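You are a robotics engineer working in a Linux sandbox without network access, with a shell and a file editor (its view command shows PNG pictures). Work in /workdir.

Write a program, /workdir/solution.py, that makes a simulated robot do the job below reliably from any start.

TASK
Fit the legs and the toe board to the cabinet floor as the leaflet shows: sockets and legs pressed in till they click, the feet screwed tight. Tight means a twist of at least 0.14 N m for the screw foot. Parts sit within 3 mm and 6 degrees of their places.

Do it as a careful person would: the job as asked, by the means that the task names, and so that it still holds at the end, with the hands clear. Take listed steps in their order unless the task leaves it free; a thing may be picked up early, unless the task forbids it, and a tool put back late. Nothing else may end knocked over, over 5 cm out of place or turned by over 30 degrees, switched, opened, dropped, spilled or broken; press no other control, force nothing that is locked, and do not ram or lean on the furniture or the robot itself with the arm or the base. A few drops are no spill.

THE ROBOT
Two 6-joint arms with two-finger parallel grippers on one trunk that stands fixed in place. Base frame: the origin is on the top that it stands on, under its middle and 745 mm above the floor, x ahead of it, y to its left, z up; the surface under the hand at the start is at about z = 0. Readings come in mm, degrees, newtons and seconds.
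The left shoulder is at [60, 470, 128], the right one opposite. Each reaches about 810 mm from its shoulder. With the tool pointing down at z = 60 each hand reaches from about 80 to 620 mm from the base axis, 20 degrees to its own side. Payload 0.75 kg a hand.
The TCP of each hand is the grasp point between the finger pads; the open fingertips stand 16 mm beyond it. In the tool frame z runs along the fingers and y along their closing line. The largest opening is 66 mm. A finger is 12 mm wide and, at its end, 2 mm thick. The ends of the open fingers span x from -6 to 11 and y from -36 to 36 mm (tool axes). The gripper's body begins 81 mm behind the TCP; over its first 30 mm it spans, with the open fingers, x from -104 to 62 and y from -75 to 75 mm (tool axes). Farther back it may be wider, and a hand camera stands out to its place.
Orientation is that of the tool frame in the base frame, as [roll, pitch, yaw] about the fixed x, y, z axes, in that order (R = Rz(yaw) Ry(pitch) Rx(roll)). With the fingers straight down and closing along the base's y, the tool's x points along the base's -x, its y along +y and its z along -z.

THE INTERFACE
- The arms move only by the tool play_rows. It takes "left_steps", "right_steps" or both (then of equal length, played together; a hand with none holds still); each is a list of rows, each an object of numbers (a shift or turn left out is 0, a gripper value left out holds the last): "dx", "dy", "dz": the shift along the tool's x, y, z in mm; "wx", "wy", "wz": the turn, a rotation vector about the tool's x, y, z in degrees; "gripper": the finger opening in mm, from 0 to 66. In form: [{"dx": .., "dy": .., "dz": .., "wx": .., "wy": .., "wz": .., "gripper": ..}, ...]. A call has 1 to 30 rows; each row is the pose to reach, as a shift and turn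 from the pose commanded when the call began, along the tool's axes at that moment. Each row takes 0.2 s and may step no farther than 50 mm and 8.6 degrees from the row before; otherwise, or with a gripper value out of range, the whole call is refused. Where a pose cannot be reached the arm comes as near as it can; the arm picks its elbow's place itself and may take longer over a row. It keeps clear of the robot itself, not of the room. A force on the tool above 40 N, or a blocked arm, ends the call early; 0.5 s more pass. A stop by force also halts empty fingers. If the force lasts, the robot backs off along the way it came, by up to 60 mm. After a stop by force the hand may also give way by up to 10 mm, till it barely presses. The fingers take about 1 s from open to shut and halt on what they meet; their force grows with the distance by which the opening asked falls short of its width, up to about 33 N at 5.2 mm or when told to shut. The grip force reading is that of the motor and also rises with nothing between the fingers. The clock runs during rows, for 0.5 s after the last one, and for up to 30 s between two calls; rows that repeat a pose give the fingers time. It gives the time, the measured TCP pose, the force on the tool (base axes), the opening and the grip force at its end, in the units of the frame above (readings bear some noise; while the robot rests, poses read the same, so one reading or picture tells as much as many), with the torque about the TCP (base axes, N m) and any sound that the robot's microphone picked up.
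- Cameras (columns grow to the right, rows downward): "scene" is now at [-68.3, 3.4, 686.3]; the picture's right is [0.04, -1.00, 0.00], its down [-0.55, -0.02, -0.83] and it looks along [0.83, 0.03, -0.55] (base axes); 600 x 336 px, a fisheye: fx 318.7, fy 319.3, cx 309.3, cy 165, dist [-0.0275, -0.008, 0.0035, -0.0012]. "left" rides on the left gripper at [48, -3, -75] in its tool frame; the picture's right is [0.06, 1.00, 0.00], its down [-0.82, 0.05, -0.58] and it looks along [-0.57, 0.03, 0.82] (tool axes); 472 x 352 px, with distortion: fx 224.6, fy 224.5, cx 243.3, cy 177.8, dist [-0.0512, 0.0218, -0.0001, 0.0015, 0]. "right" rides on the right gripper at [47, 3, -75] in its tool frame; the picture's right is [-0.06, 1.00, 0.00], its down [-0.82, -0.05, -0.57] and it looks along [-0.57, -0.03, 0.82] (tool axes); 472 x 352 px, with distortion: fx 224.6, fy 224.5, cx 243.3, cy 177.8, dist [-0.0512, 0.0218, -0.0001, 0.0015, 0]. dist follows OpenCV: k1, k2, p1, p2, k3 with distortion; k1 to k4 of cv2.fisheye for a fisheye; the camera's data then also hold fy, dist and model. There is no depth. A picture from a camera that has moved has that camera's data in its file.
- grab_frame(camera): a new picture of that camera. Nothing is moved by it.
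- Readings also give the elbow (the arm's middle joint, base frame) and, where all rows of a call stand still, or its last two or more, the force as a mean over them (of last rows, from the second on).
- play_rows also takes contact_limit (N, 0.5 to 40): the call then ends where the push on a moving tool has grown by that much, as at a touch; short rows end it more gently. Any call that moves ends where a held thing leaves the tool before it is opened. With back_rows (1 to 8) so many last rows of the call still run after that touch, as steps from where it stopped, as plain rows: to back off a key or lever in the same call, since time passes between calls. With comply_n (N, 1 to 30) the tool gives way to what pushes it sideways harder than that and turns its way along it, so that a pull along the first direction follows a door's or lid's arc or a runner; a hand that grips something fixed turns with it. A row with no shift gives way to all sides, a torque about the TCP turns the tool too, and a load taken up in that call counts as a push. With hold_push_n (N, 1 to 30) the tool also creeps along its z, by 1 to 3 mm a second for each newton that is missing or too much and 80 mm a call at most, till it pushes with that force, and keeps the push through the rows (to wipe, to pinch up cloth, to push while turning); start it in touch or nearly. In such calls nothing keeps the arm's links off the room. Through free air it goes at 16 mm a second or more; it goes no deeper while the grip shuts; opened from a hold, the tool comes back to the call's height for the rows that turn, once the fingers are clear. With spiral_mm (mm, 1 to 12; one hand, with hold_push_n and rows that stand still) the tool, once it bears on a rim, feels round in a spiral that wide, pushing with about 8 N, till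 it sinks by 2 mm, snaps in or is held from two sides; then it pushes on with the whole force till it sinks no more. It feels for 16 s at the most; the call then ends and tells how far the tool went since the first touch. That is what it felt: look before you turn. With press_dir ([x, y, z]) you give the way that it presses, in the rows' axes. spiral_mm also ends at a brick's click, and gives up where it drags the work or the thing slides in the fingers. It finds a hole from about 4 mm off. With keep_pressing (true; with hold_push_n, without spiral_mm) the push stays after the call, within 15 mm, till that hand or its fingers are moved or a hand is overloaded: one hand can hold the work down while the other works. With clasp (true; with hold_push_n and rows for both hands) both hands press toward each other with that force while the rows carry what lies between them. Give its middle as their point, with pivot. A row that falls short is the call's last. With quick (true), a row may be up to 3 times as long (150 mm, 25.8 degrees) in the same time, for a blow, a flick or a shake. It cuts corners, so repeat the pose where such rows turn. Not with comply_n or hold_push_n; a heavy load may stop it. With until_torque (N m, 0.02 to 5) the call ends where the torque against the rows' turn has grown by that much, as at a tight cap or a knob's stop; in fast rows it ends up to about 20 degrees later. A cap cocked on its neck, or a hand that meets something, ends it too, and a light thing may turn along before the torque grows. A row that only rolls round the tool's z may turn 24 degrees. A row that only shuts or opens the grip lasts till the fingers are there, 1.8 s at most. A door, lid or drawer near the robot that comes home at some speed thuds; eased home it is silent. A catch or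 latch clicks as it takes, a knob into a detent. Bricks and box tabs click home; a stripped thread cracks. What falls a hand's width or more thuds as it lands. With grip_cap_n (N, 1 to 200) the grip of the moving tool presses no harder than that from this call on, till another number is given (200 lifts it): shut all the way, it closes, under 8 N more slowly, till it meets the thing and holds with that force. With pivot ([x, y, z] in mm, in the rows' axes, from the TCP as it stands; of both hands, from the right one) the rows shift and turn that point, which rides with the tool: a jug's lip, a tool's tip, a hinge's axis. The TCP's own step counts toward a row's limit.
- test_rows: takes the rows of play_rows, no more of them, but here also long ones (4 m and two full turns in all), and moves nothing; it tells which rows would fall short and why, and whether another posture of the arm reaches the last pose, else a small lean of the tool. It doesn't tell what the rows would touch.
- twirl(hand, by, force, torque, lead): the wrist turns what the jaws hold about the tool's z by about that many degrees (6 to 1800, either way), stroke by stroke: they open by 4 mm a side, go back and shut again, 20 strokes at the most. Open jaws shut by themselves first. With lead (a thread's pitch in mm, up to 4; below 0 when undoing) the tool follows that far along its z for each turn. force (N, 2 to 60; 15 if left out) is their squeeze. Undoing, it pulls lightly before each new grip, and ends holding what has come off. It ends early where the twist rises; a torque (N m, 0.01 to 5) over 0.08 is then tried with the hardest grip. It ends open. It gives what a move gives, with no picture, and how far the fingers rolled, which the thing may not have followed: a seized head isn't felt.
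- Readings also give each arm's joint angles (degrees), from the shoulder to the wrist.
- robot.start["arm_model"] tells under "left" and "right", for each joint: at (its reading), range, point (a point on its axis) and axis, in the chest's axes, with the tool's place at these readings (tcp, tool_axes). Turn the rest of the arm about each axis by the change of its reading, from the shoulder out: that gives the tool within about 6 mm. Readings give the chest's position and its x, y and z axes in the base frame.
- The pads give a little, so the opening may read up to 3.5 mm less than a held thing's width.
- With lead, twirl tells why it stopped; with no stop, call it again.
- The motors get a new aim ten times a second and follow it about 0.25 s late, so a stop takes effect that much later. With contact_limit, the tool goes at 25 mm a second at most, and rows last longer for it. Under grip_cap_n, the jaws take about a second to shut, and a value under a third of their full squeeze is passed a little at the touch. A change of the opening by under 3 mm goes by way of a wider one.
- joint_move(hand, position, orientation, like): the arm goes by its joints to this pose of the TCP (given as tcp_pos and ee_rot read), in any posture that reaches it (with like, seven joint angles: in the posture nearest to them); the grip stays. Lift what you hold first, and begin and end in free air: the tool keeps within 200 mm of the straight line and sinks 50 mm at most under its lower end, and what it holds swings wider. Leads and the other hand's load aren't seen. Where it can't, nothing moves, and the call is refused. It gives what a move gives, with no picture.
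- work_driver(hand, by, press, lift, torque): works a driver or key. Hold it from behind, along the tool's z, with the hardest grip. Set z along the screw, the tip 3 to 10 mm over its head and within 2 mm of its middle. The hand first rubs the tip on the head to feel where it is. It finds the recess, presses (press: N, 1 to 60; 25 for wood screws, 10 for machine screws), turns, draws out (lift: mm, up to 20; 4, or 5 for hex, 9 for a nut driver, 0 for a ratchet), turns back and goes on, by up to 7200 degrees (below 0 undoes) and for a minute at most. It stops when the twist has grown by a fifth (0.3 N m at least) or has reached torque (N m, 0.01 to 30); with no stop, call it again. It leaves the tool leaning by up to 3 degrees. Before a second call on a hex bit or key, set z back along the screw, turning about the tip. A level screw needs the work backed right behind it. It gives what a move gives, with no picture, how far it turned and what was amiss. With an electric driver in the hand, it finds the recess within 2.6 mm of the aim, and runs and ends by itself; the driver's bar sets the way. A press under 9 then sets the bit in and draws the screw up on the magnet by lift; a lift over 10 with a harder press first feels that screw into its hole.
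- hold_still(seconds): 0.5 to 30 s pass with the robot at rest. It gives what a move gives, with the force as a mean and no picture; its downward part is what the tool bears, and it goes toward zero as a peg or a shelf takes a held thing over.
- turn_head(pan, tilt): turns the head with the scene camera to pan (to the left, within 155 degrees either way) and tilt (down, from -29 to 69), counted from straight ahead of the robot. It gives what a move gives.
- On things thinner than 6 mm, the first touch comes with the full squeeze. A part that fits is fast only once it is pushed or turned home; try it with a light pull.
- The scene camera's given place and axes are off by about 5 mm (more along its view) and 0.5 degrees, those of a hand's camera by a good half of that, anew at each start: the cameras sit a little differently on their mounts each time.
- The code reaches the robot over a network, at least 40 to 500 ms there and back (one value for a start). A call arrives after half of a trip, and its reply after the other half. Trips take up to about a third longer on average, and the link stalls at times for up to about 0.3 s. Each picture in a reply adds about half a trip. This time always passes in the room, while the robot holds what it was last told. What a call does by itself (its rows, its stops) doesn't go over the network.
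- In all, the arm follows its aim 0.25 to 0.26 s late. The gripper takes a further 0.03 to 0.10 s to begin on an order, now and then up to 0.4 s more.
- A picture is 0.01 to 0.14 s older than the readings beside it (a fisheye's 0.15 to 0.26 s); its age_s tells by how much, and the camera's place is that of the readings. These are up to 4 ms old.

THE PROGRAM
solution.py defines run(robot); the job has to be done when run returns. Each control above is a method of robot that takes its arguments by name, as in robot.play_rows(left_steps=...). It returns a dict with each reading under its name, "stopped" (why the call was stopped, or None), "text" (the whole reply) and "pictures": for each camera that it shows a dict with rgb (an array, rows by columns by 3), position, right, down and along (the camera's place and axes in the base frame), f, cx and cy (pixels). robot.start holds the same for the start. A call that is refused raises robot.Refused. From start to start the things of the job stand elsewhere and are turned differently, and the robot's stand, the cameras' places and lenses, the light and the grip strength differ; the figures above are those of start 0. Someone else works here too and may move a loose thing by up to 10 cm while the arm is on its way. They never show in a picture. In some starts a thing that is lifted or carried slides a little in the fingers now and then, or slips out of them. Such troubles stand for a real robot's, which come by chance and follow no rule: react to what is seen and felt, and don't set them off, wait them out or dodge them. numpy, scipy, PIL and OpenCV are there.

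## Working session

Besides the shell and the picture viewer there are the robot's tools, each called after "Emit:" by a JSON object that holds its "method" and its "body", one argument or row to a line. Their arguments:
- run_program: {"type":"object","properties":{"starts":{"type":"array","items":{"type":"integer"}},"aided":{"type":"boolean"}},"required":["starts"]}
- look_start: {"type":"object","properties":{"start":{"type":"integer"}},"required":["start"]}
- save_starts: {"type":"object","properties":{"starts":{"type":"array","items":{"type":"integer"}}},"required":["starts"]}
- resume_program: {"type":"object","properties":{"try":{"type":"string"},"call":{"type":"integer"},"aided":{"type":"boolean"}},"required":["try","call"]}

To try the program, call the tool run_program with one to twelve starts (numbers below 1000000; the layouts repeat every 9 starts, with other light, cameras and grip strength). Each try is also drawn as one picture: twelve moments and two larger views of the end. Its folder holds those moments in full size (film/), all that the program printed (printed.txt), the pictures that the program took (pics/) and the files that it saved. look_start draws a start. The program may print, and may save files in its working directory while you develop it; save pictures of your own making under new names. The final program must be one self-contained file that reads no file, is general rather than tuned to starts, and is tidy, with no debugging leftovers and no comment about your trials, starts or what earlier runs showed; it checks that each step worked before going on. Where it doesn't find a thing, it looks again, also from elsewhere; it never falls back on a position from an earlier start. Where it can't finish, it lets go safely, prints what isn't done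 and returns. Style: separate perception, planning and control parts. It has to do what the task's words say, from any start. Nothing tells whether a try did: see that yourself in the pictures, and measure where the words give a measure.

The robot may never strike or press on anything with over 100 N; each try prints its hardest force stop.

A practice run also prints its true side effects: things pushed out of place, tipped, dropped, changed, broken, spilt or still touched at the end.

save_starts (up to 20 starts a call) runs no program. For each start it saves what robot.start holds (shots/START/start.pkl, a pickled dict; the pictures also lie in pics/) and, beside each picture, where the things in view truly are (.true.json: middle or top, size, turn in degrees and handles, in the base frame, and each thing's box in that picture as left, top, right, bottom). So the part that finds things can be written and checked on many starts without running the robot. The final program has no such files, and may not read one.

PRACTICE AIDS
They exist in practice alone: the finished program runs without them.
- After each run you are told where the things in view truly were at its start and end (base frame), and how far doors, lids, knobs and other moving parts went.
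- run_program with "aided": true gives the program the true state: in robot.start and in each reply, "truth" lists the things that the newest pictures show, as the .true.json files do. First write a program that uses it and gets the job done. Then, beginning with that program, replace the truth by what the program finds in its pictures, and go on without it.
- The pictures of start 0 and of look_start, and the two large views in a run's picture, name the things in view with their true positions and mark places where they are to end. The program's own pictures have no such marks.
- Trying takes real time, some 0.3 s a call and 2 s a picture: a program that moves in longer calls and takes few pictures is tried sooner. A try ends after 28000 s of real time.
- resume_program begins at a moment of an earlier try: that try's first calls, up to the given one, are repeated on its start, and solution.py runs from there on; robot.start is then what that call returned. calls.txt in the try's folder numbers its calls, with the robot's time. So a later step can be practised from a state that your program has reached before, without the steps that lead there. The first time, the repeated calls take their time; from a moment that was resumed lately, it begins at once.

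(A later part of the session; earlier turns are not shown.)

```bash
cd /workdir; cat src/d_kit.py src/g_plan.py src/h_arm.py
```

```text
# ======================================================================================
# Perception: the shapes of the kit, of its jig and of the fingers
# ======================================================================================

SOCKET_HEIGHT, SOCKET_FLOOR, PEG = 26.0, 4.0, 11.0
LEG_HEIGHT, HEAD, STEM = 67.5, 14.2, 19.0
RING, CHANNEL_X, CHANNEL_FLOOR, CHANNEL_LIP, CHANNEL_DROP = 12.0, -44.0, -23.0, 6.0, 26.0
BOARD_LENGTH, BOARD_HEIGHT, PANEL_THICKNESS = 301.5, 80.0, 18.0

# The origin of a part lies on its axis, in the face that it rests on once it is fitted.
SHAPES = {
    "socket": Shape(Lathe([(0, -PEG, "black"), (6.8, -PEG, "black"), (6.8, 0, "black"), (25.9, 0, "black"),
                           (25.9, 3.3, "black"), (21, 4, "black"), (21, SOCKET_HEIGHT, "black"),
                           (17.2, SOCKET_HEIGHT, "cavity"), (17.2, SOCKET_FLOOR, "cavity"), (0, SOCKET_FLOOR, "cavity")])),
    "leg": Shape(Lathe([(0, 0, "steel"), (16, 0, "steel"), (16, 60.2, "brass"), (16, LEG_HEIGHT, "brass"),
                        (12.3, LEG_HEIGHT, "cavity"), (12.3, 30, "cavity"), (0, 30, "cavity")])),
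    "foot": Shape(Lathe([(0, -STEM, "black"), (10.5, -STEM, "black"), (10.5, 0, "black"), (23.6, 0, "black"),
                         (23.6, 11.5, "black"), (22.2, 13.8, "black"), (16, HEAD, "pad"), (0, HEAD, "pad")])),
    "clip": Shape(Lathe([(16.7, 0, "white"), (21.5, 0, "white"), (21.5, RING, "white"), (16.7, RING, "white"),
                         (16.7, 0, "white")]),
                  Block((-34, -8, 0), (-19, 8, RING), "white"),
                  Block((-37.5, -15, -CHANNEL_DROP), (-34, 15, RING), "white"),
                  Block((-53.1, -15, -CHANNEL_DROP), (-50.6, 15, CHANNEL_LIP), "white"),
                  Block((-50.6, -15, -CHANNEL_DROP), (-37.5, 15, CHANNEL_FLOOR), "white")),
    "board": Shape(Block((-6, -BOARD_LENGTH / 2, 0), (6, BOARD_LENGTH / 2, BOARD_HEIGHT), "white")),
    "easel": Shape(Block((-96, -210, 0), (96, 210, 2), "card"),
                   Placed(Block((-2, -210, 4), (2, 210, 305), "white"), (96, 0, 0), rot([0, -0.514, 0]))),
}

# The panel's origin is the middle of its top; its -x side bears the blue label.
HOLES = [(-45.0, 105.0), (-45.0, -105.0), (85.0, 105.0), (85.0, -105.0)]
LABEL_X, LABEL_LENGTH = -111.0, 200.0
MAT_TOP, BENCH_TOP = -PANEL_THICKNESS, -30.0
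PANEL = Shape(Block((-125, -152.5, MAT_TOP), (125, 152.5, 0), "birch"),
              Block((LABEL_X - 9, -LABEL_LENGTH / 2, 0), (LABEL_X + 9, LABEL_LENGTH / 2, 0.05), "blue"),
              Block((-125.01, -152.5, MAT_TOP), (-125, 152.5, 0), "white"),
              *[Placed(Lathe([(7.4, 0, "bore"), (7.4, 0.05, "bore"), (0, 0.05, "bore")]), (x, y, 0)) for x, y in HOLES])
POST = Lathe([(19.5, MAT_TOP, "beech"), (19.5, 8, "beech"), (15.5, 8, "beech"), (15.5, 13, "beech"), (0, 13, "beech")])
JIG = {
    "mat": Shape(Block((-166, -399.5, BENCH_TOP), (167, 399.5, MAT_TOP), "mat")),
    "stops": Shape(*[Block((x * 134, y * 153, MAT_TOP), (x * 91, y * 163, -8), "beech") for x in (-1, 1) for y in (-1, 1)],
                   *[Block((-134, y * 153, MAT_TOP), (-125.7, y * 118, -8), "beech") for y in (-1, 1)]),
    "tray": Shape(Block((0, -335, MAT_TOP), (145, -190, -5), "beech")),
    "rack": Shape(Block((-140, 268, MAT_TOP), (140, 308, 2), "beech")),
    "posts": Shape(Placed(POST, (-65, -220, 0)), Placed(POST, (-65, -305, 0))),
    "holders": Shape(*[Block((x * 122, 365 + y * 6.5, MAT_TOP), (x * 98, 365 + y * 16, -4), "beech")
                       for x in (-1, 1) for y in (-1, 1)]),
    "backdrop": Shape(Block((-450, -650, BENCH_TOP - 20), (210, 530, BENCH_TOP), "bench")),
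}

# One finger as the hand camera sees it, in tool axes with y counted from the pad. Its first four sides are true edges.
FINGER = np.array([(-19.8, 5.15, -34.4), (-1.5, 0, 16), (8.4, 0, 16), (8.4, 2.1, 16), (16, 18.3, -21.4), (22, 22, -34),
                   (26, 30, -40), (26, 70, -40), (-40, 70, -70), (-32, 7, -70)])


def finger_lines(opening, sides, count=12):
    """Points along the first sides of both fingers' outlines, in tool axes, and the sides' directions."""
    ends = FINGER + [0, opening / 2, 0]
    runs = (np.roll(ends, -1, 0) - ends)[sides]
    points = ends[sides, None] + (np.arange(count)[:, None] + 0.5) / count * runs[:, None]
    runs = np.broadcast_to(unit(runs)[:, None], points.shape)
    return [(points.reshape(-1, 3) * [1, y, 1], runs.reshape(-1, 3) * [y, 1, y]) for y in (1, -1)]


def mask_fingers(view, mount, opening):
    mask = np.zeros(view.mask.shape, np.uint8)
    for points, _ in finger_lines(opening, slice(None)):
        cv2.fillPoly(mask, [np.round(view.pixels(apply(inverse(mount), points))).astype(np.int32)], 1)
    view.mask = cv2.dilate(mask, np.ones((7, 7), np.uint8)) > 0


def fit_mount(views, mount):
    """The hand camera's pose on the tool, from the fingers' edges in (view, opening) pairs."""
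    prior, state = np.diag(spread(3.0, 0.3) ** -2), np.zeros(6)
    for reach in (24, 16, 10, 6, 3, 2):
        rows, misses, offsets = [], [], np.arange(-reach, reach + 0.1, 0.25)
        for view, opening in views:
            points, runs = map(np.vstack, zip(*finger_lines(opening, [0, 1, 3])))
            def project(p, twist=state):
                return view.pixels(apply(inverse(nudged(mount, twist)), p))
            uv = project(points)
            along = unit(project(points + 0.05 * runs) - uv)
            normal = np.c_[along[:, 1], -along[:, 0]]
            inner, outer = (view.sample(uv + (offsets[:, None, None] + d) * normal).mean(-1) for d in (-1, 1))
            rise = (outer - inner) * (inner < 130)
            good = (rise.max(0) > 14) & (rise.argmax(0) % (len(offsets) - 1) > 0)
            rows.append(np.stack([((project(points, state + d) - uv) * normal).sum(1) / 1e-4 for d in 1e-4 * np.eye(6)], 1)[good])
            misses.append(offsets[rise.argmax(0)][good])
        J, miss, change = np.vstack(rows), np.concatenate(misses), np.zeros(6)
        for scale in (reach, reach / 2, reach / 4, reach / 4):
            weight = 0.5 / (1 + ((miss - J @ change) / scale) ** 2) ** 2
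            change = np.linalg.solve(J.T @ (J * weight[:, None]) + prior, J.T @ (weight * miss) - prior @ state)
        state = state + change
    return nudged(mount, state)


# ======================================================================================
# Planning: what goes where, how to hold it, and which way to move
# ======================================================================================

PAD = np.array([3.5, 0, 10.0])  # the middle of the finger pads, in tool axes
DOWNWARD = np.diag([-1.0, 1, -1])
OPEN = 66.0
# Balls along the upper arm, its knee and the forearm: (link, share of its length, radius).
LINK_BALLS = ([(0, share, 16) for share in np.arange(0.25, 0.9, 0.05)] + [(1, 0, 35), (1, 1, 35)]
              + [(2, share, 35) for share in np.arange(1, 8) / 7])
# Sections of a finger: z, least and greatest x, least and greatest y from its pad, and the radius of the balls there.
SECTIONS = [(16, -1.5, 8.4, 0, 2, -3), (4, -6, 11, 1, 7, 0), (-8, -10, 13, 2.5, 12, 0), (-21, -15, 16, 4, 18, 0),
            (-40, -22, 26, 6, 30, 0), (-60, -29, 26, 7, 36, 0)]
# Balls that outline the shut hand: middle in tool axes, radius, and the share of the opening by which they move along y.
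HAND_BALLS = np.array([(x, side * y, z, radius, side / 2) for z, back, front, inner, outer, radius in SECTIONS
                       for x in (back, front) for y in (inner, outer) for side in (1, -1)]
                      + [(x, y, -81, 2, 0) for x in np.linspace(-104, 62, 6) for y in np.linspace(-75, 75, 5)]
                      + [(x, y, -111, 2, 0) for x in (-104, 62) for y in (-75, 0, 75)]
                      + [(50, 0, -77, 15, 0), (0, 0, -145, 45, 0)])


class Grasp(typing.NamedTuple):
    T: np.ndarray   # the tool's pose in the part's frame
    opening: float  # of the fingers as they go round the part


class Handling(typing.NamedTuple):
    pinch: float    # height of the pads over the part's origin
    opening: float  # of the fingers that go round it
    rise: float     # how far the hand goes straight up from a grasp
    slide: float    # how far the part may have slid down in the fingers
    seat: float     # height of the origin over the panel when it is put in
    entry: float    # how much higher it is when it first touches
    tip: float      # height over the origin of what touches first
    host: str       # what it goes into


HANDLING = {
    "socket": Handling(15.5, OPEN, 32, 12, 0, PEG, -PEG, "panel"),
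    "leg": Handling(45, 54, 42, 26, SOCKET_FLOOR, SOCKET_HEIGHT - SOCKET_FLOOR, 0, "socket"),
    "clip": Handling(9, 62, 30, 12, SOCKET_HEIGHT, 46, 0, "leg"),
    "foot": Handling(7.5, 64, 34, 12, 83, 8, -STEM, "leg"),
    "board": Handling(62, 40, 40, 18, SOCKET_HEIGHT + CHANNEL_FLOOR, CHANNEL_LIP - CHANNEL_FLOOR, 0, "clip"),
}
TIGHT_SEAT, PITCH, TURNS = 74.5, 3.0, 3.0
NEAR_HOLES = (0, 1)
PLACES = {"socket": (2, 0, 3, 1), "leg": (3, 1, 2, 0), "clip": NEAR_HOLES, "foot": (3, 1, 2, 0), "board": (0,)}
WORK_AREA = ((-260, -560), (210, 530))  # round the panel, in its axes
# Where a part may be set down, in the panel's axes: to change hands, and to be turned over.
STOPOVERS = [(x, y, 0) for x, y in ((-70, 0), (-60, -35), (-60, 35), (-15, 0), (-5, -50), (-5, 50), (35, 0))]
CLEARINGS = [(-75, 0, 0), (-30, -25, 0), (-30, 25, 0), (20, 0, 0), (72, -262, -5), (-45, 212, MAT_TOP), (-125, -262, MAT_TOP)]
# A clip that is stood on its channel tips over onto its ring.
TIPPING = {"clip": turned(np.eye(4), attitude(RESTS["clip"][0]), np.array([-34, 0, -CHANNEL_DROP]))}


class Scene:
    """What is known to be where. fitted holds the parts that are in, by kind and hole; trace is where one was lost."""

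    def __init__(self):
        self.jig, self.easels, self.parts, self.fitted, self.trace = [], [], [], {}, None

    @property
    def frame(self):
        return self.jig[0].T

    def things(self, *left_out):
        return [thing for thing in self.jig + self.easels + self.parts if thing not in left_out]

    def landmarks(self):
        return self.jig + list(self.fitted.values())

    def loose(self):
        return [part for part in self.parts if part not in self.fitted.values()]

    def free(self):
        """The loose parts that are not half in a seat either."""
        return [part for part in self.loose()
                if not any(half_in(part, seat) for kind, seat in self.vacancies() if kind == part.kind)]

    def missing(self):
        lacking = {kind: len(holes) - sum(part.kind == kind for part in self.parts) for kind, holes in PLACES.items()}
        return {kind: count for kind, count in lacking.items() if count > 0}

    def admit(self, part):
        """Takes in a part that was found, if one of its kind is missing and its place is not taken."""
        if part.kind in self.missing() and all(np.linalg.norm(part.middle - other.middle) > 20 for other in self.loose()):
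            self.parts.append(part)

    def forget(self, part):
        self.parts, self.trace = [other for other in self.parts if other is not part], part.middle
        self.fitted = {place: other for place, other in self.fitted.items() if other is not part}

    def hosts(self, kind, hole):
        """The parts that a part goes into or over; None for those that are not in yet."""
        holes = NEAR_HOLES if kind == "board" else [hole]
        return [self.fitted.get((HANDLING[kind].host, hole)) for hole in holes if kind != "socket"]

    def seat(self, kind, hole):
        x, y = HOLES[hole]
        if kind == "board":
            x, y = x + CHANNEL_X, 0
        return self.frame @ pose((x, y, HANDLING[kind].seat))

    def vacancies(self):
        """Kinds and poses of the seats that are ready to take a part."""
        return [(kind, self.seat(kind, hole)) for kind, holes in PLACES.items() for hole in holes
                if (kind, hole) not in self.fitted and all(self.hosts(kind, hole))]

    def work_area(self):
        corners = apply(self.frame, [(*xy, 0) for xy in itertools.product(*zip(*WORK_AREA))])[:, :2]
        return corners.min(0), corners.max(0)

    def hiding_places(self):
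        """Points all over the work area, beginning where a part was last lost."""
        grid = np.array(list(itertools.product(*(np.arange(a + 70, b, 150) for a, b in zip(*self.work_area())))))
        near = self.frame[:2, 3] if self.trace is None else self.trace[:2]
        grid = np.vstack([near, grid[np.argsort(np.linalg.norm(grid - near, axis=1))]])
        return list(np.c_[grid, np.full(len(grid), self.frame[2, 3])])


def half_in(part, seat):
    """Whether a part has entered a seat, however far."""
    x, y, z = apply(inverse(seat), part.p)
    return math.hypot(x, y / 8 if part.kind == "board" else y) < 7 and z < HANDLING[part.kind].entry - 2 and lean_of(part.T) < 0.3


def settled(kind, T):
    """The pose in which a part comes to rest that is let go at T."""
    return T @ TIPPING[kind] if kind in TIPPING and T[2, 2] > 0.99 else T


def turn_to(part, seat):
    """The least turn about the vertical that sets a part the way of its seat."""
    return 0.0 if part.kind in ROUND else wrap(yaw_of(seat) - yaw_of(part.T), 2 * math.pi / len(twins(part.kind)))


def misplacement(part, seat):
    """How far a part is off its seat: mm across the panel, along it and up, and degrees about the vertical."""
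    point = part.shape.middle * UP
    x, y, z = apply(inverse(seat), apply(part.T, point)) - point
    return np.array([abs(x), abs(y), max(z, 0), math.degrees(abs(turn_to(part, seat)))])


def lined_up(target, hosts):
    """A part's pose at its seat, shifted to where the mouths of its hosts truly are."""
    if len(hosts) == 2:
        left, right = (apply(inverse(target), apply(host.T, (CHANNEL_X, 0, RING))) for host in hosts)
        return target @ pose(((left[0] + right[0]) / 2, 0, 0), rot_z(math.atan((right[0] - left[0]) / (left[1] - right[1]))))
    for host in hosts:
        target = shifted(target, (apply(host.T, host.shape.high[2] * UP) - target[:3, 3]) * [1, 1, 0])
    return target


def leaning(point, azimuth, tilt):
    """The tool's pose with its pads at a point, the fingers tilted from straight down toward an azimuth."""
    return pose(point, rot_z(azimuth) @ rot([0, -tilt, 0]) @ DOWNWARD) @ pose(-PAD)


def twins(kind):
    """The turns that leave a part as it was."""
    count = 36 if kind in ROUND else 2 if kind == "board" else 1
    return np.array([pose(R=rot_z(2 * math.pi * i / count)) for i in range(count)])


def pinches(point, openings, tilts, azimuths=(0,), turn=(0, 0, 0)):
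    """Grasps with the pads at a point of a part, closing along its y unless they are turned. Angles are in degrees."""
    frame = pose(point, rot(np.radians(turn)))
    return [Grasp(frame @ leaning((0, 0, 0), azimuth, tilt), opening)
            for opening in openings for azimuth in np.radians(azimuths) for tilt in np.radians(tilts)]


def firm_grasps(kind):
< truncated lines 271-455 >
...tion[0].min(), default=(np.full(1, np.inf), None))
            if np.isfinite(cost.min()):
                return T @ twins(part.kind)[cost.argmin()]
        raise Trouble(f"there is no place to set the {part.kind} down")

    def viewpoints(self, points, subject=None, idle=()):
        """Hands and tool poses that show the points to a hand camera: the best first, each from another side."""
        middle, others, found = points.mean(0), self.scene.things(subject), []
        tools = np.array([leaning(middle, azimuth, tilt) @ pose(PAD - np.array(place))
                          for place in ((5, 0, 85), (-15, 0, 140), (-70, 0, 150))
                          for tilt in np.radians([0, 16, 32, 48]) for azimuth in np.radians(np.arange(0, 360, 30))])
        for hand, camera in self.cameras.items():
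            costs = effort(self.chains[hand], tools, OPEN, self.scene.things()) + (hand in idle)
            for cost, tool in zip(costs[np.isfinite(costs)], tools[np.isfinite(costs)]):
                eye = apply(tool, camera.T[:3, 3])
                distances = np.linalg.norm(points - eye, axis=1)
                shown = camera.shows(camera.project(apply(inverse(tool), points)), 12)
                shown &= cast(others, eye, unit(points - eye))[0] > distances - 3
                found.append((cost + 7 * (1 - shown.mean()) + distances.mean() / 120, unit(eye - middle), hand, tool))
        chosen = []
        for _, side, hand, tool in sorted(found, key=lambda view: view[0]):
            if all(side @ other < 0.93 for other, _, _ in chosen):
                chosen.append((side, hand, tool))
        return [(hand, tool) for _, hand, tool in chosen]

    def route(self, hand, start, goal, opening, things, load=(), lowest=0.0):
        """Joint readings from start to the tool pose goal: up by the shoulder as far as needed, across and down."""
        chain = self.chains[hand]
        ends = np.array([start, chain.solve(goal)])
        if not np.isfinite(ends).all():
            raise Trouble(f"the {hand} arm cannot reach {goal[:3, 3].round()}")
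        places, routes = chain.tool(ends)[:, :3, 3], []
        for height in (0, 90, 110, 130, 150, 175, 200, 240, 290, 350):
            raised = ends.copy()
            raised[:, 1] -= np.maximum(max(height, lowest) - places[:, 2], 0) / np.hypot(*(places - chain.shoulder)[:, :2].T)
            path = spaced(chain, [ends[0], *raised, ends[1]], 12)
            room = clearance(*arm_balls(chain, path, opening, load), things)
            gone = 12 * np.arange(len(path))
            wanted = np.minimum(22, np.minimum(room[0] + 0.15 * gone, room[-1] + 0.15 * gone[::-1]) - 2)
            routes.append(((room - wanted).min(), room.min() - min(room[0], 3), [*raised, ends[1]]))
            if routes[-1][0] >= 0:
                break
        _, spare, corners = max(routes, key=lambda route: min(route[0], 0))
        if spare < -1:
            raise Trouble(f"no clear way for the {hand} arm to {goal[:3, 3].round()}")
        return spaced(chain, [start, *corners], 30)

    def strokes(self, part, T):
        """The best way to turn a round part at T about its axis: the hand, its tilt and its range of azimuths."""
        azimuths, tilts = np.radians(np.arange(-180, 181, 5)), np.radians(np.arange(0, 67, 6))
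        handling, ways = HANDLING[part.kind], []
        for hand, chain in self.chains.items():
            point = apply(T, handling.pinch * UP)
            toward = math.atan2(*(point - chain.shoulder)[1::-1])
            tools = np.array([[leaning(point, toward + azimuth, tilt) for azimuth in azimuths] for tilt in tilts])
            cost = effort(chain, tools, handling.opening, self.scene.things(part), 10)
            cost[~(chain.solve(tools)[..., 2] > chain.bend + math.radians(35))] = np.inf
            for tilt, costs in zip(tilts, cost):
                for fine, run in itertools.groupby(zip(azimuths, costs), key=lambda step: step[1] < 2.6):
                    run = np.array(list(run))
                    if fine and len(run) > 4:
                        worth = (run[-1, 0] - run[0, 0]) / (1 + 0.3 * run[:, 1].mean())
                        ways.append((worth, hand, tilt, toward + run[-1, 0], toward + run[0, 0]))
        if not ways:
            raise Trouble(f"no hand can turn the {part.kind}")
        return max(ways)[1:]


def spaced(chain, corners, stride):
    """Postures along straight joint moves between the corners, the tool about a stride from one to the next."""
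    path = []
    for a, b in zip(corners, corners[1:]):
        step = gap(chain.tool(b), chain.tool(a))
        length = max(np.linalg.norm(step[:3]), 260 * np.linalg.norm(step[3:]), 150 * np.abs(b - a).max())
        path += list(np.linspace(a, b, 1 + math.ceil(length / stride - 0.01))[1:])
    return np.array(path or corners[-1:])


# ======================================================================================
# Control: one arm
# ======================================================================================

EMPTY = 4.0  # shut fingers that read less hold nothing


class Arm:
    """Moves an arm to true poses. aim holds the commanded joint angles, which lead the read ones (q) by sag and friction.

    load is the part in the fingers, hold its pose in the tool's frame, and spread their opening when last open.
    """

    SAG = np.radians([0.22, 0.2, 0.22, 0.9, 0.45, 5.0])  # per N m
    PLAY = np.radians([0.085, 0.115, 0.1, 0.13, 0.18, 0.08])
    PLAY_UNDER_LOAD = np.radians([0, 0.1, 0.08, 0, 0, 0])  # per N m

    def __init__(self, robot, hand):
        self.robot, self.hand = robot, hand
        self.chain = Chain(robot.start, hand)
        self.signs = np.ones(6) if hand == "left" else np.array([-1, 1, 1, -1, 1, -1])
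        self.load, self.hold, self.sounds = None, None, []
        self.take(robot.start)
        self.aim, self.in_step = self.q.copy(), False
        self.bias, self.heading = np.zeros((2, 6)), np.zeros(6, int)
        self.camera = View(robot.start["pictures"][hand])
        self.read_mount = self.mount = self.camera.T = inverse(self.read_pose) @ self.camera.T
        mask_fingers(self.camera, self.mount, OPEN)
        self.seen_at, self.spread = None, OPEN

    @property
    def T(self):
        return self.chain.tool(self.q)

    def take(self, reply):
        hand = self.hand
        self.opening, self.stopped = reply[hand + "_grip_width"], reply.get("stopped")
        self.force, self.moment = np.array(reply[hand + "_wrist_force"]), np.array(reply[hand + "_moment"])
        angles = Rotation.from_euler("xyz", reply[hand + "_ee_rot"], degrees=True)
        self.read_pose = pose(reply[hand + "_tcp_pos"], angles.as_matrix())
        self.q = self.sharpened(self.signs * np.radians(reply[hand + "_joint angles"])[JOINTS], self.read_pose)
        if reply.get("heard"):
            self.sounds.append(str(reply["heard"]))
        if self.load is not None:
            self.load.T = self.T @ self.hold

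    def twist(self):
        """The torque about the upright through the pads, in N m; the joints' friction is in it."""
        return (self.moment - np.cross(self.T[:3, :3] @ PAD, self.force) / 1000)[2]

    def heard(self, *words):
        return any(word in sound for word in words for sound in self.sounds)

    def sharpened(self, q, T):
        """The rounded joint readings q, brought into line with the read pose T."""
        now, J = self.chain.jacobian(q)
        J = J * LEVER[:, None]
        return q + np.linalg.solve(J.T @ J + 900 * np.eye(6), J.T @ (gap(T, now) * LEVER))

    def lag(self, q, heading):
        """Reading minus command for joints that come to rest at q; heading is 1 for those that rose, else 0."""
        load = self.chain.weight_torques(q)
        play = self.PLAY + self.PLAY_UNDER_LOAD * np.abs(load)
        return self.SAG * load + (1 - 2 * heading) * play + self.bias[heading, np.arange(6)]

    def yielding(self, q, force):
        """How much the commands must lead the readings for the tool to push with a force."""
        return self.SAG * (self.chain.jacobian(q)[1][:3].T @ force) / 1000

    def paced(self, aims):
        """The commands, with more between them wherever a row would be too long."""
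        rows, waiting = [self.aim], list(aims)[::-1]
        while waiting:
            step = gap(self.chain.links(waiting[-1])[0], self.chain.links(rows[-1])[0])
            if np.linalg.norm(step[:3]) > 46 or np.linalg.norm(step[3:]) > math.radians(8.3):
                waiting.append((rows[-1] + waiting[-1]) / 2)
            else:
                rows.append(waiting.pop())
        return rows[1:]

    def send(self, aims, grip=None):
        """Plays commanded joint angles as rows. A stop is a trouble, as is a load that is gone."""
        aims, self.spread = self.paced(aims), grip or self.spread
        for first in range(0, len(aims), 30):
            origin, rows = inverse(self.chain.links(self.aim)[0]), []
            for aim in aims[first:first + 30]:
                step = origin @ self.chain.links(aim)[0]
                values = np.r_[step[:3, 3], np.degrees(rot_log(step[:3, :3]))].round(4).tolist()
                rows.append(dict(zip(("dx", "dy", "dz", "wx", "wy", "wz"), values)))
                if grip is not None:
                    rows[-1]["gripper"] = float(grip)
            try:
                self.take(self.robot.play_rows(**{self.hand + "_steps": rows}))
            except self.robot.Refused as refusal:
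                self.in_step = False
                raise Trouble(f"the {self.hand} arm refused a move: {refusal}") from None
            self.aim = aims[first + len(rows) - 1].copy()
            if self.stopped:
                self.aim, self.in_step = self.q.copy(), False
                raise Trouble(f"the {self.hand} arm {self.stopped}")
            if self.load is not None and self.opening < EMPTY:
                raise Trouble(f"the {self.load.kind} has slipped out of the {self.hand} hand")

    def ease_to(self, aim, rows=3):
        self.send([*np.linspace(self.aim, aim, rows + 1)[1:], aim])

    def follow(self, path, grip=None, rest=1, force=None):
        """Takes the joints through the readings in path, pushing with a force. In free air it learns how they lag."""
        aims, expected = [self.aim], self.q
        for q in path:
            moving = np.abs(q - expected) > 3e-4
            self.heading = np.where(moving, q > expected, self.heading).astype(int)
            aim = q - self.lag(q, self.heading)
            aims.append(np.where(moving, aim, aims[-1]) if force is None else aim + self.yielding(q, force))
            expected = np.where(moving, q, expected)
        far = np.abs(path[-1] - self.q) > 0.02
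        self.send(aims[1:] + aims[-1:] * rest, grip)
        if force is None and rest and self.in_step:
            self.bias[self.heading, np.arange(6)] += 0.15 * far * np.clip(self.q - path[-1], -0.01, 0.01)

    def postures(self, poses):
        path = self.chain.solve(np.array(poses))
        if not np.isfinite(path).all():
            raise Trouble(f"the {self.hand} arm cannot reach {poses[-1][:3, 3].round()}")
        return path

    def line(self, start, goal, stride):
        twist = gap(goal, start)
        count = 1 + int(max(np.linalg.norm(twist[:3]), 230 * np.linalg.norm(twist[3:])) / stride)
        return list(self.postures([nudged(start, twist * (i + 1) / count) for i in range(count)]))

    def glide(self, goal, stride=10.0, rest=1):
        self.follow(self.line(self.T, goal, stride), rest=rest)

    def settle(self, goal, across, height, point=PAD, tries=4):
        """Corrects the arm till a point of the tool is near enough to where it is at the goal."""
        for _ in range(tries):
            miss = apply(goal, point) - apply(self.T, point)
            if np.hypot(*miss[:2]) < across and abs(miss[2]) < height:
                break
            if miss[2] > height:
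                above = shifted(goal, 7 * UP)
                self.follow(self.line(self.T, above, 6) + self.line(above, shifted(goal, 0.5 * UP), 3))
            else:
                miss[2] *= miss[2] < -height / 2
                J = self.chain.jacobian(self.q)[1]
                self.ease_to(self.aim + np.linalg.solve(J.T @ (J * LEVER[:, None] ** 2) + 400 * np.eye(6), J[:3].T @ miss), 1)

    def bear(self, goal, push, rows=3):
        """Commands the tool down to the goal, and beyond by as much as makes it push with so many newtons."""
        q, deeper = self.postures([goal, shifted(goal, -5 * UP)])
        self.heading = (deeper > q).astype(int)
        lag = self.lag(q, self.heading)
        lag[[0, 3, 5]] = (self.SAG * self.chain.weight_torques(q))[[0, 3, 5]]
        self.ease_to(q - lag + self.yielding(q, -push * UP), rows)

    def relax(self):
        """Takes all push off the tool."""
        self.ease_to(self.q - self.SAG * self.chain.weight_torques(self.q))

    def shut(self):
        self.send([self.aim] * 2, 0)

    def open(self):
        self.load = None
        self.send([self.aim] * 2, self.spread)

    def resync(self):
        """In free air, commands the pose where the arm rests, so that the command is known again after a stop."""
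        T, like = self.chain.links(self.q)[0], np.insert(np.degrees(self.q * self.signs), 2, 0.0)
        angles = Rotation.from_matrix(T[:3, :3]).as_euler("xyz", degrees=True)
        self.aim = self.q.copy()
        try:
            self.take(self.robot.joint_move(hand=self.hand, position=T[:3, 3].tolist(), orientation=angles.tolist(),
                                            like=like.tolist()))
            self.in_step = not self.stopped
        except self.robot.Refused:
            self.in_step = False

    def picture(self):
        """A picture of the hand camera, placed where the kinematics put it."""
        view = View(self.robot.grab_frame(camera=self.hand)["pictures"][self.hand])
        self.q = self.sharpened(self.q, view.T @ inverse(self.read_mount))
        view.T = self.T @ self.mount
        mask_fingers(view, self.mount, self.opening)
        return view

    def set_mount(self, mount):
        """Takes a better mount of the camera, and keeps the camera where it was known to be."""
        tip = self.chain.ends()[1] @ self.mount @ inverse(mount)
        self.chain.errors[6:12], self.mount = gap(tip, np.eye(4)), mount

    def look(self, scene, free=(), draws=1000):
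        """Fits a new picture to the landmarks and the free things. A good fit also corrects the kinematics."""
        view, T = self.picture(), self.T
        self.chain.drift(1e3 if self.seen_at is None else np.linalg.norm(gap(T, self.seen_at) * LEVER))
        self.seen_at = T
        wanted = scene.landmarks() + list(free)
        fit = Fit(view, scene.things(), self.chain.tool_cov(self.q), free, wanted, T[:3, 3]).solve(draws)
        if fit.support() > 0.4:
            self.chain.learn(self.q, view.T @ inverse(self.mount), fit.cov[:6, :6])
        return fit
```

```bash
cd /workdir; sed -n 172,365p src/g_plan.py
```

```text
def firm_grasps(kind):
    """The grasps with which a part can be put in, one of each family of twins."""
    azimuths = {"clip": [a + b for a in (0, 180) for b in range(-40, 41, 10)], "board": [90]}.get(kind, [0])
    return pinches(HANDLING[kind].pinch * UP, [HANDLING[kind].opening], range(-90, 91, 6), azimuths)


def makeshift_grasps(kind):
    """Further grasps, to get a part out of a tight spot or to turn it over."""
    above, below, both, over = range(-90, 91, 10), range(100, 261, 10), (0, 180), (90, 0, 0)
    if kind == "socket":  # by its wall, by its flange, and over the height of its wall
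        return (pinches(15.5 * UP, [54], above) + pinches(2 * UP, [OPEN, 61], below)
                + pinches(19 * AHEAD + 13 * UP, [56, 48], range(30, 151, 15), both, over))
    if kind == "leg":
        return [grasp for height in (12, 30, 45, 57) for grasp in pinches(height * UP, [54, 41], [*above, *below])]
    if kind == "foot":  # by its head, by its stem, and over the height of its head
        return (pinches(7.5 * UP, [57], above) + pinches(1.5 * UP, [64, 57], below) + pinches(-11 * UP, [44, 31], below)
                + pinches(18 * AHEAD + 7 * UP, [34, 24], range(30, 151, 15), both, over))
    if kind == "clip":  # by its ring, over the height of its ring, and across or along its channel
        wide = [a + b for a in both for b in range(-60, 61, 20)]
        return (pinches(9 * UP, [53], above, wide) + pinches(UP, [62, 53], below, wide)
                + [grasp for side in (90, -90) for grasp in
                   pinches(RING / 2 * UP + 17 * LEFT * np.sign(side), [32, 22], range(-80, 81, 10), both, (-side, 0, 0))]
                + pinches(CHANNEL_X * AHEAD - 12 * UP, [40, 29], [*above, *below], (90, 270))
                + pinches(-36 * AHEAD - 8 * UP, [52, 40], [*above, *below], both))
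    return pinches(18 * UP, [40], below, [90])


def arm_balls(chain, q, opening, load=()):
    """Middles and radii of balls that outline the arm, the hand and a load given as points in tool axes."""
    balls = np.vstack([HAND_BALLS, *(np.c_[points, np.zeros((len(points), 2))] for points in load)])
    middles, T, joints = balls[:, :3] + np.multiply.outer(opening, balls[:, 4:] * LEFT), chain.tool(q), chain.skeleton(q)
    hand = middles @ T[..., :3, :3].swapaxes(-1, -2) + T[..., None, :3, 3]
    links = [joints[..., i, :] + share * (joints[..., i + 1, :] - joints[..., i, :]) for i, share, _ in LINK_BALLS]
    return np.concatenate([hand, np.stack(links, -2)], -2), np.r_[balls[:, 3], [radius for _, _, radius in LINK_BALLS]]


def clearance(middles, radii, things, enough=30.0):
    """The least distance, up to enough, from each set of balls to the things."""
    points, radii = middles.reshape(-1, 3), np.broadcast_to(radii, middles.shape[:-1]).ravel()
    room, lows, highs = np.full(len(points), enough), points.T - (radii + enough), points.T + (radii + enough)
    for thing in things:
        skin = thing.skin
        near = np.flatnonzero(lows[2] < skin[:, 2].max())
        for axis in (0, 1):
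            near = near[(lows[axis, near] < skin[:, axis].max()) & (highs[axis, near] > skin[:, axis].min())]
        room[near] = np.minimum(room[near], thing.distance(points[near]) - radii[near])
    return room.reshape(middles.shape[:-1]).min(-1)


def ramp(value, least, ample):
    """A cost that is infinite below least (or for NaN), 1 there, and 0 from ample on."""
    return np.where(value >= least, (np.maximum(ample - value, 0) / (ample - least)) ** 2, np.inf)


def strain(chain, q):
    """How awkward postures are: near a stretched elbow, a straight wrist or the end of a joint's range."""
    _, lift, fold, twist, pitch, roll = np.moveaxis(np.degrees(q), -1, 0)
    return (ramp(fold - math.degrees(chain.bend), 20, 38) + ramp(pitch, 19, 34) + ramp(-pitch, -118, -100)
            + ramp(-lift, -66, -58) + ramp(-np.abs(twist), -130, -10) + ramp(-np.abs(roll), -165, -20))


def effort(chain, tools, opening, things, rise=0.0):
    """The cost of bringing the tool to each pose from straight above; infinite where it cannot be done."""
    heights = np.linspace(0, rise, 3 if rise else 1)
    q = chain.solve(np.stack([pose(h * UP) @ tools for h in heights], -3))
    cost = strain(chain, q).mean(-1) + 0.6 * (1 + tools[..., 2, 2])
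    possible = np.isfinite(cost)
    if possible.any():
        balls = arm_balls(chain, q[possible], np.broadcast_to(opening, cost.shape)[possible, None])
        cost[possible] += 1.5 * ramp(clearance(*balls, things, 20.0).min(-1), 4, 20)
    return cost


class Move(typing.NamedTuple):
    """One arm takes a part with a grasp and brings it to the pose target."""
    cost: float
    hand: str
    part: Thing
    grasp: Grasp
    target: np.ndarray
    last: bool


class Planner:
    """Chooses hands, grasps and ways. cameras holds for each hand a view that is placed in the tool's frame."""

    REGRASP = 3.0    # the cost of setting a part down on the way
    MAKESHIFT = 0.7  # that of a grasp that is not firm

    def __init__(self, scene, chains, cameras):
        self.scene, self.chains, self.cameras = scene, chains, cameras

    def costs(self, hand, part, T, grasps, seated=False):
        """For the part at T, the cost of each of the grasps (rows) on each of the part's twins (columns)."""
        handling, (poses, openings) = HANDLING[part.kind], map(np.array, zip(*grasps))
        tools = T @ twins(part.kind)[None] @ poses[:, None]
        level = (np.abs(tools[..., 2, 1]) < 0.5) & (tools[..., 2, 2] < -0.25)
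        cost = np.full(level.shape, np.inf)
        things = self.scene.things(part) + [Thing(part.kind, part.shape, T)]
        rise = handling.entry + handling.slide if seated else handling.rise
        cost[level] = effort(self.chains[hand], tools[level], openings[np.nonzero(level)[0]], things, rise)
        return cost + 10 * tools[..., 2, 1] ** 2

    def move(self, hand, part, grasp, target, last, cost=0.0):
        """The move with the best twins of a grasp and of a target."""
        take, leave = (twins(part.kind)[self.costs(hand, part, T, [grasp], seated).argmin()]
                       for T, seated in ((part.T, False), (target, last)))
        return Move(cost, hand, part, Grasp(take @ grasp.T, grasp.opening), target @ leave @ inverse(take), last)

    def stopovers(self, part, lying=False):
        """Poses in which the part can be set down: upright between the arms, or also lying and wherever there is room."""
        others, poses = [thing for thing in self.scene.parts if thing is not part], []
        for rest in [(0, 0), *RESTS[part.kind][1:]] if lying and part.kind != "board" else [(0, 0)]:
            yaws = [0] if on_end(part.kind, attitude(rest)) else range(0, 360, 30) if lying else (-15, 0, 15, 30)
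            for place, yaw in itertools.product(CLEARINGS if lying else STOPOVERS, yaws):
                R = attitude(rest, math.radians(yaw))
                centring = R @ part.shape.middle * [1, 1, 0] * lying
                T = self.scene.frame @ pose(place - centring + stand_height(part.kind, R) * UP, R)
                if clearance(apply(T, part.shape.skin), 0, others) > 15:
                    poses.append(T)
        return poses

    def search(self, parts, seat, makeshift, stopovers):
        """The first move of the cheapest way of one of the parts to the seat, over up to four of the stopovers."""
        model, firm = parts[0], firm_grasps(parts[0].kind)
        grasps, hands = firm + makeshift, list(self.chains)
        penalty = self.MAKESHIFT * (np.arange(len(grasps)) >= len(firm))

        def table(placed, seated=False):
            return np.array([[self.costs(hand, part, T, grasps, seated).min(1) for hand in hands] for part, T in placed])

        take, put = table((part, part.T) for part in parts), table([(model, seat)], True)
        put[..., len(firm):], further = np.inf, np.zeros(1)
        if stopovers:
            laid = table((model, T) for T in stopovers)
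            left = table((model, settled(model.kind, T)) for T in stopovers) if model.kind in TIPPING else laid
            put, further = np.vstack([put, laid]), np.r_[0, np.full(len(stopovers), np.inf)]
            for _ in range(4):
                onward = (put + further[:, None, None]).min(0) + penalty
                further[1:] = (left + onward).min((1, 2)) + self.REGRASP
        onward = put + further[:, None, None]
        total = take + onward.min(0) + penalty
        which, hand, grasp = np.unravel_index(total.argmin(), total.shape)
        target = onward[:, hand, grasp].argmin()
        return self.move(hands[hand], parts[which], grasps[grasp], [seat, *stopovers][target], target == 0, total.min())

    def first_move(self, parts, seat):
        """The first move toward the seat, or None. Longer and more awkward ways are only searched where needed."""
        model = parts[0]
        move = self.search(parts, seat, [], [])
        if move.cost > (1e9 if model.kind == "board" else self.REGRASP + 1.5):
            move = self.search(parts, seat, [], self.stopovers(model))
        if not np.isfinite(move.cost):
            move = self.search(parts, seat, makeshift_grasps(model.kind), self.stopovers(model) + self.stopovers(model, True))
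        return move if np.isfinite(move.cost) else None

    def next_move(self, kind, seat):
        """The first move toward filling a seat. Parts that lie on the panel are in the way, so they go first."""
        parts = [part for part in self.scene.free() if part.kind == kind]
        for group in ([part for part in parts if self.scene.jig[0].distance(part.skin).min() < 4], parts):
            move = self.first_move(group, seat) if group else None
            if move:
                return move
        raise Trouble(f"no {kind} can be brought to its place")

    def nudge(self, part, seat):
        """The move that brings a part that has entered its seat home, or as far round as one grip allows."""
        grasps = firm_grasps(part.kind)
        for share in (1, 0.5, 0.25, 0):
            target = pose((*seat[:2, 3], min(seat[2, 3], part.p[2])), rot_z(yaw_of(part.T) + share * turn_to(part, seat)))
            moves = []
            for hand in self.chains:
                cost = self.costs(hand, part, part.T, grasps) + self.costs(hand, part, target, grasps)
                i, j = np.unravel_index(cost.argmin(), cost.shape)
                grasp = Grasp(twins(part.kind)[j] @ grasps[i].T, grasps[i].opening)
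                moves.append(Move(cost[i, j], hand, part, grasp, target, True))
            move = min(moves, key=lambda move: move.cost)
            if np.isfinite(move.cost):
                return move
        raise Trouble(f"no hand can grip the {part.kind} in its seat")

    def resting_place(self, hand, part, grasp):
        """The pose in which a held part is best set down."""
        for lying in (False, True):
            found = [(self.costs(hand, part, T, [grasp])[0], T) for T in self.stopovers(part, lying)]
            cost, T = min(found, key=lambda option: option[0].min(), default=(np.full(1, np.inf), None))
            if np.isfinite(cost.min()):
                return T @ twins(part.kind)[cost.argmin()]
        raise Trouble(f"there is no place to set the {part.kind} down")

    def viewpoints(self, points, subject=None, idle=()):
        """Hands and tool poses that show the points to a hand camera: the best first, each from another side."""
```

```bash
cd /workdir; cat src/e_search.py
```

```text
# ======================================================================================
# Perception: finding the panel, and parts whose place is not known
# ======================================================================================

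ROUND = ("socket", "leg", "foot")
SEEN, SURE = 0.3, 0.5  # the share of its edges that a thing must show where it is expected, and anywhere else

# How a part can rest on a flat top, as (pitch, roll) in degrees; it is supplied in the first way.
RESTS = {
    "socket": [(0, 0), (30, 0), (102, 0), (180, 0)],
    "leg": [(0, 0), (90, 0), (180, 0)],
    "foot": [(0, 0), (55, 0), (90, 0), (180, 0)],
    "clip": [(25, 0), (180, 0), (-90, 0), (-7, 90), (-7, -90)],
    "board": [(0, 0), (90, 0)],
    "easel": [(0, 0)],
}
# The turns from the jig's axes, in degrees, that are tried for things that are not round. The easel faces the jig.
YAWS = {"board": range(0, 180, 10), "easel": range(-40, 41, 10)}
# What holds a part upright in the jig, and the height of the part's origin over its top.
NESTS = {"socket": ("tray", 0.0), "foot": ("rack", 2.0), "clip": ("posts", -5.0)}


def jig_at(T):
    return [Thing("panel", PANEL, T)] + [Thing(name, shape, T) for name, shape in JIG.items()]


def attitude(rest, yaw=0.0):
    return Rotation.from_euler("xyz", [math.radians(rest[1]), math.radians(rest[0]), yaw]).as_matrix()


def stand_height(kind, R):
    """The height of the origin of a part that rests on a flat top, turned by R."""
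    return -(SHAPES[kind].skin @ R[2]).min()


def on_end(kind, T):
    """Whether a part at T looks the same however it is turned about the vertical."""
    return kind in ROUND and abs(T[2, 2]) > 0.99


def resting_doubt(kind, T, shift):
    """The doubt of a part that rests on something at T."""
    return spread((shift, shift, 0.4), (0, 0, 0 if on_end(kind, T) else 5))


def tops_under(jig, xy):
    """Height of the jig or bench at these places, and the number of the thing that is met there."""
    eye = np.r_[xy.mean(0), 1e6]
    rays = unit(np.c_[xy, np.zeros(len(xy))] - eye)
    depth, _, index = cast(jig, eye, rays)
    return eye[2] + rays[:, 2] * depth, index


def find_panel(view):
    """The panel's pose, level on the bench, from its blue label and the edges round it. The view is aligned to it."""
    warmth = tones(view.rgb)[..., 0]
    blue = (warmth < np.median(warmth) - 4.2) & ~view.mask
    tape = cv2.morphologyEx(blue.astype(np.uint8), cv2.MORPH_CLOSE, np.ones((5, 15)))
    count, patches = cv2.connectedComponents(tape)
    stated, fits = view.T, []
    for number in range(1, count):
        view.T = stated
        spots = view.on_plane(np.argwhere(patches == number)[:, ::-1], -BENCH_TOP)[:, :2]
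        middle, size, angle = cv2.minAreaRect(spots.astype(np.float32))
        if abs(max(size) - LABEL_LENGTH) < 50 and min(size) < 50:
            for yaw in np.radians(angle + 90 * (size[0] > size[1]) + np.array([0, 180])):
                view.T = stated
                T = pose((*middle, -BENCH_TOP), rot_z(yaw)) @ pose((-LABEL_X, 0, 0))
                loose = np.diag(spread((8, 10, 4), (0.7, 0.7, 2.5)) ** 2)
                fit = Fit(view, jig_at(T), loose, pivot=np.r_[middle, -BENCH_TOP]).solve(3000)
                fits.append((fit.support(), inverse(view.T) @ T))
    support, seen = max(fits, key=lambda fit: fit[0], default=(0, None))
    view.T = stated
    if support < 0.5:
        return None
    T = stated @ seen
    T = pose(view.on_plane(view.project(T[None, :3, 3]), -BENCH_TOP)[0], rot_z(yaw_of(T)))
    view.T = T @ inverse(seen)
    return T


def refit(view, things, thing, starts=()):
    """Fits a thing to the edges in a well placed view, from its pose and from other starts."""
    before, others, trials = thing.T, [other for other in things if other is not thing], []
    for start in (before, *starts):
        thing.T = start
        fit = Fit(view, others + [thing], free=[thing], wanted=[thing]).solve(2000)
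        trials.append(((fit.matched - SEEN).sum(), fit.support(), thing.T))
    _, thing.support, T = max(trials, key=lambda trial: trial[0])
    thing.T = T if thing.support > SEEN else before


def second_opinion(fit, thing, *trials):
    """Unless a fit leaves no question about a thing, tries it with each doubt and starts, and keeps what is clearly better."""
    thing.support = fit.support(thing)
    for doubt, starts in trials:
        if thing.support < 0.8:
            other = Thing(thing.kind, thing.shape, thing.T, doubt)
            refit(fit.view, [known for known in fit.things if known is not thing], other, starts)
            if other.support > thing.support + 0.08:
                thing.T, thing.support = other.T, other.support


def unsettle(view, things, part):
    """Tries whether a part that was taken to rest flat lies higher or lower, or is propped up on something."""
    fit, sight = Fit(view, things, wanted=[part]).solve(), unit(part.middle - view.T[:3, 3])
    slant = 0 if part.kind == "leg" and on_end(part.kind, part.T) else 8
    levels = [shifted(part.T, depth * sight) for depth in (-40, -30, -20, -10, 10, 20)]
    propped = [shifted(turned(part.T, rot(math.radians(share * slant) * axis), part.middle), -3 * share * sight)
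               for share in (1, 2.5) for axis in (AHEAD, LEFT, -AHEAD, -LEFT)]
    second_opinion(fit, part, (spread(4, slant / 2), levels), (spread(4, slant), propped))


def tones(rgb):
    """Warmth and lightness of colours, each in units of what the light may change."""
    level = np.log(rgb + 10.0)
    return np.stack([(level[..., 0] - level[..., 2]) / 0.13, level.mean(-1) / 0.4], -1)


class Finder:
    """Tries parts in all their resting poses where a picture is greyer or lighter than the drawing of the known things."""

    def __init__(self, view, jig, known):
        self.view, self.jig, self.things, self.eye = view, jig, jig + known, view.T[:3, 3]
        self.stride = 1 if view.fisheye else 2
        u, v = np.meshgrid(np.arange(0, view.width, self.stride), np.arange(0, view.height, self.stride))
        self.rays, self.size = view.rays(np.stack([u, v], -1)), u.shape
        picture = view.rgb[v, u].reshape(-1, 3)
        self.depth, colour, _ = cast(self.things, self.eye, self.rays)
        self.usable = np.isfinite(self.depth) & ~view.mask[v, u].ravel()
        self.trust = np.c_[np.clip((256 - picture.max(1)) / 12, 0.25, 1), np.ones(len(picture))]
        self.seen, drawn = tones(picture), tones(colour)
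        if self.usable.any():
            self.seen -= np.median((self.seen - drawn)[self.usable], 0)
        self.misfit = self.loss(slice(None), drawn)
        odd = ((drawn - self.seen)[:, 0] * self.trust[:, 0] > 1.3) | ((self.seen - drawn)[:, 1] > 1.3)
        self.odd = cv2.blur((odd & self.usable).reshape(self.size).astype(np.float32), (7, 7)).ravel() > 0.25

    def loss(self, cells, expected):
        return np.log1p((((self.seen[cells] - expected) * self.trust[cells]) ** 2).sum(-1))

    def cells(self, points):
        uv = self.view.project(points)
        inside = self.view.shows(uv, self.stride)
        u, v = np.moveaxis(np.where(inside[..., None], uv / self.stride + 0.5, 0).astype(int), -1, 0)
        return v * self.size[1] + u, inside

    def rate(self, kind, R, places):
        """How much better the picture is explained by a part at each of some close places: in all, and by area."""
        thing = Thing(kind, SHAPES[kind], pose(places.mean(0), R))
        toward = thing.middle - self.eye
        across = unit(np.cross(toward, self.view.T[:3, 0]))
        grid = np.linspace(-1, 1, 24) * thing.shape.reach
        rays = unit(toward + grid[:, None, None] * across + grid[:, None] * unit(np.cross(toward, across))).reshape(-1, 3)
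        depth, colour, index = cast([thing], self.eye, rays)
        blur = 1.2 * np.linalg.norm(toward) / self.view.K[0, 0] / (grid[1] - grid[0])
        mixed = cv2.GaussianBlur(np.c_[colour, index == 0].reshape(24, 24, 4), (0, 0), blur).reshape(-1, 4)[index == 0]
        points = (self.eye + rays[index == 0] * depth[index == 0, None] - thing.p) + places[:, None]
        cells, inside = self.cells(points)
        shown = inside & self.usable[cells] & (self.depth[cells] > np.linalg.norm(points - self.eye, axis=-1) - 2)
        gain = ((self.misfit[cells] - self.loss(cells, tones(mixed[:, :3] / mixed[:, 3:]))) * shown).sum(1)
        return gain * (grid[1] - grid[0]) ** 2, gain / max(points.shape[1], 1)

    def polished(self, kind, T):
        """The best pose near T."""
        around = np.array(list(itertools.product((-1, 0, 1), (-1, 0, 1), (0,)))) * SHAPES[kind].reach
        for share in (0.07, 0.04, 0.02, 0.01):
            trials = []
            for turn in (0,) if on_end(kind, T) else (-1.5 * share, 0, 1.5 * share):
                U = turned(T, rot_z(turn), apply(T, SHAPES[kind].middle))
                places = U[:3, 3] + share * around
                trials += zip(self.rate(kind, U[:3, :3], places)[0], (pose(p, U[:3, :3]) for p in places))
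            T = max(trials, key=lambda trial: trial[0])[1]
        return T

    def guesses(self, kind, rests, area):
        """The best poses of a kind of part in each tile of the area, which is (low x and y, high x and y)."""
        shape, found = SHAPES[kind], {}
        xy = np.stack(np.meshgrid(*(np.arange(a, b, shape.reach / 8) for a, b in zip(*area))), -1).reshape(-1, 2)
        tops, under = tops_under(self.jig, xy)
        names = np.array([thing.kind for thing in self.jig] + ["floor"])[under]
        nest, nested = NESTS.get(kind, ("", 0.0))
        flat = np.isin(names, ("panel", "mat", "tray", "rack", "backdrop"))
        ways = [(rest, flat, stand_height(kind, attitude(rest))) for rest in rests] + [((0, 0), names == nest, nested)]
        for rest, allowed, height in ways:
            for yaw in [0] if on_end(kind, attitude(rest)) else YAWS.get(kind, range(0, 360, 20)):
                R = attitude(rest, yaw_of(self.jig[0].T) + math.radians(yaw))
                places = np.c_[xy, tops + height][allowed]
                cells, inside = self.cells(places + R @ shape.middle)
                places = places[inside & self.odd[cells]]
                tiles = np.round(places / [1.6 * shape.reach, 1.6 * shape.reach, 6]) @ [1, 1e3, 1e6]
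                for tile in np.unique(tiles):
                    gain = self.rate(kind, R, places[tiles == tile])[0]
                    p = places[tiles == tile][gain.argmax()]
                    key = (rest, *np.round(p / (0.8 * shape.reach)))
                    if gain.max() > found.get(key, (0,))[0]:
                        found[key] = (gain.max(), pose(p, R))
        return [T for _, T in sorted(found.values(), key=lambda guess: -guess[0])]

    def rating(self, kind, T):
        return tuple(value[0] for value in self.rate(kind, T[:3, :3], T[None, :3, 3]))

    def merit(self, thing):
        return self.rating(thing.kind, thing.T)[0] * (1 + thing.support)

    def sharpened(self, kind, T):
        """The part at about T with its edges fitted, end for end if that explains the picture better."""
        shape = SHAPES[kind]
        starts = [T] if on_end(kind, T) or kind in YAWS else [T, turned(T, rot_z(math.pi), apply(T, shape.middle))]
        trials = [Thing(kind, shape, U, resting_doubt(kind, T, max(4, shape.reach / 7))) for U in (T, *starts)]
        for thing in trials[1:]:
            refit(self.view, self.things, thing)
        return max(trials, key=self.merit)

    def confirmed(self, things):
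        """Takes in and gives those of the things that the picture does not speak against."""
        kept = [thing for thing in things if self.rating(thing.kind, thing.T)[1] > -0.1]
        for thing in kept:
            self.take(thing)
        return kept

    def take(self, thing):
        """Adds a thing to the known ones."""
        depth, colour, _ = cast([thing], self.eye, self.rays)
        cells = np.flatnonzero(depth < self.depth)
        self.depth[cells] = depth[cells]
        self.misfit[cells] = np.minimum(self.misfit[cells], self.loss(cells, tones(colour[cells])))
        self.things.append(thing)

    def find(self, wanted, area, seats=None):
        """Up to so many things of each wanted kind that stand as supplied.

        With seats, which are (kind, pose) pairs, also things that sit in one of these or have fallen over.
        """
        guesses, found = [(kind, T) for kind, T in seats or () if kind in wanted], []
        for kind, count in wanted.items():
            rests = RESTS[kind] if seats is not None else [] if kind in NESTS else RESTS[kind][:1]
            guesses += [(kind, self.polished(kind, T)) for T in self.guesses(kind, rests, area)[:8 + 4 * count]]
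        queue = [self.sharpened(kind, T) for kind, T in guesses if self.rating(kind, T)[1] > 0.1]
        while queue:
            thing = max(queue, key=self.merit)
            queue.remove(thing)
            if self.rating(thing.kind, thing.T)[1] > 0.15:
                found.append(thing)
                self.take(thing)
                full = sum(other.kind == thing.kind for other in found) == wanted[thing.kind]
                queue = [other for other in queue
                         if not (full and other.kind == thing.kind) and thing.distance(other.skin).min() > -8]
        return found
```

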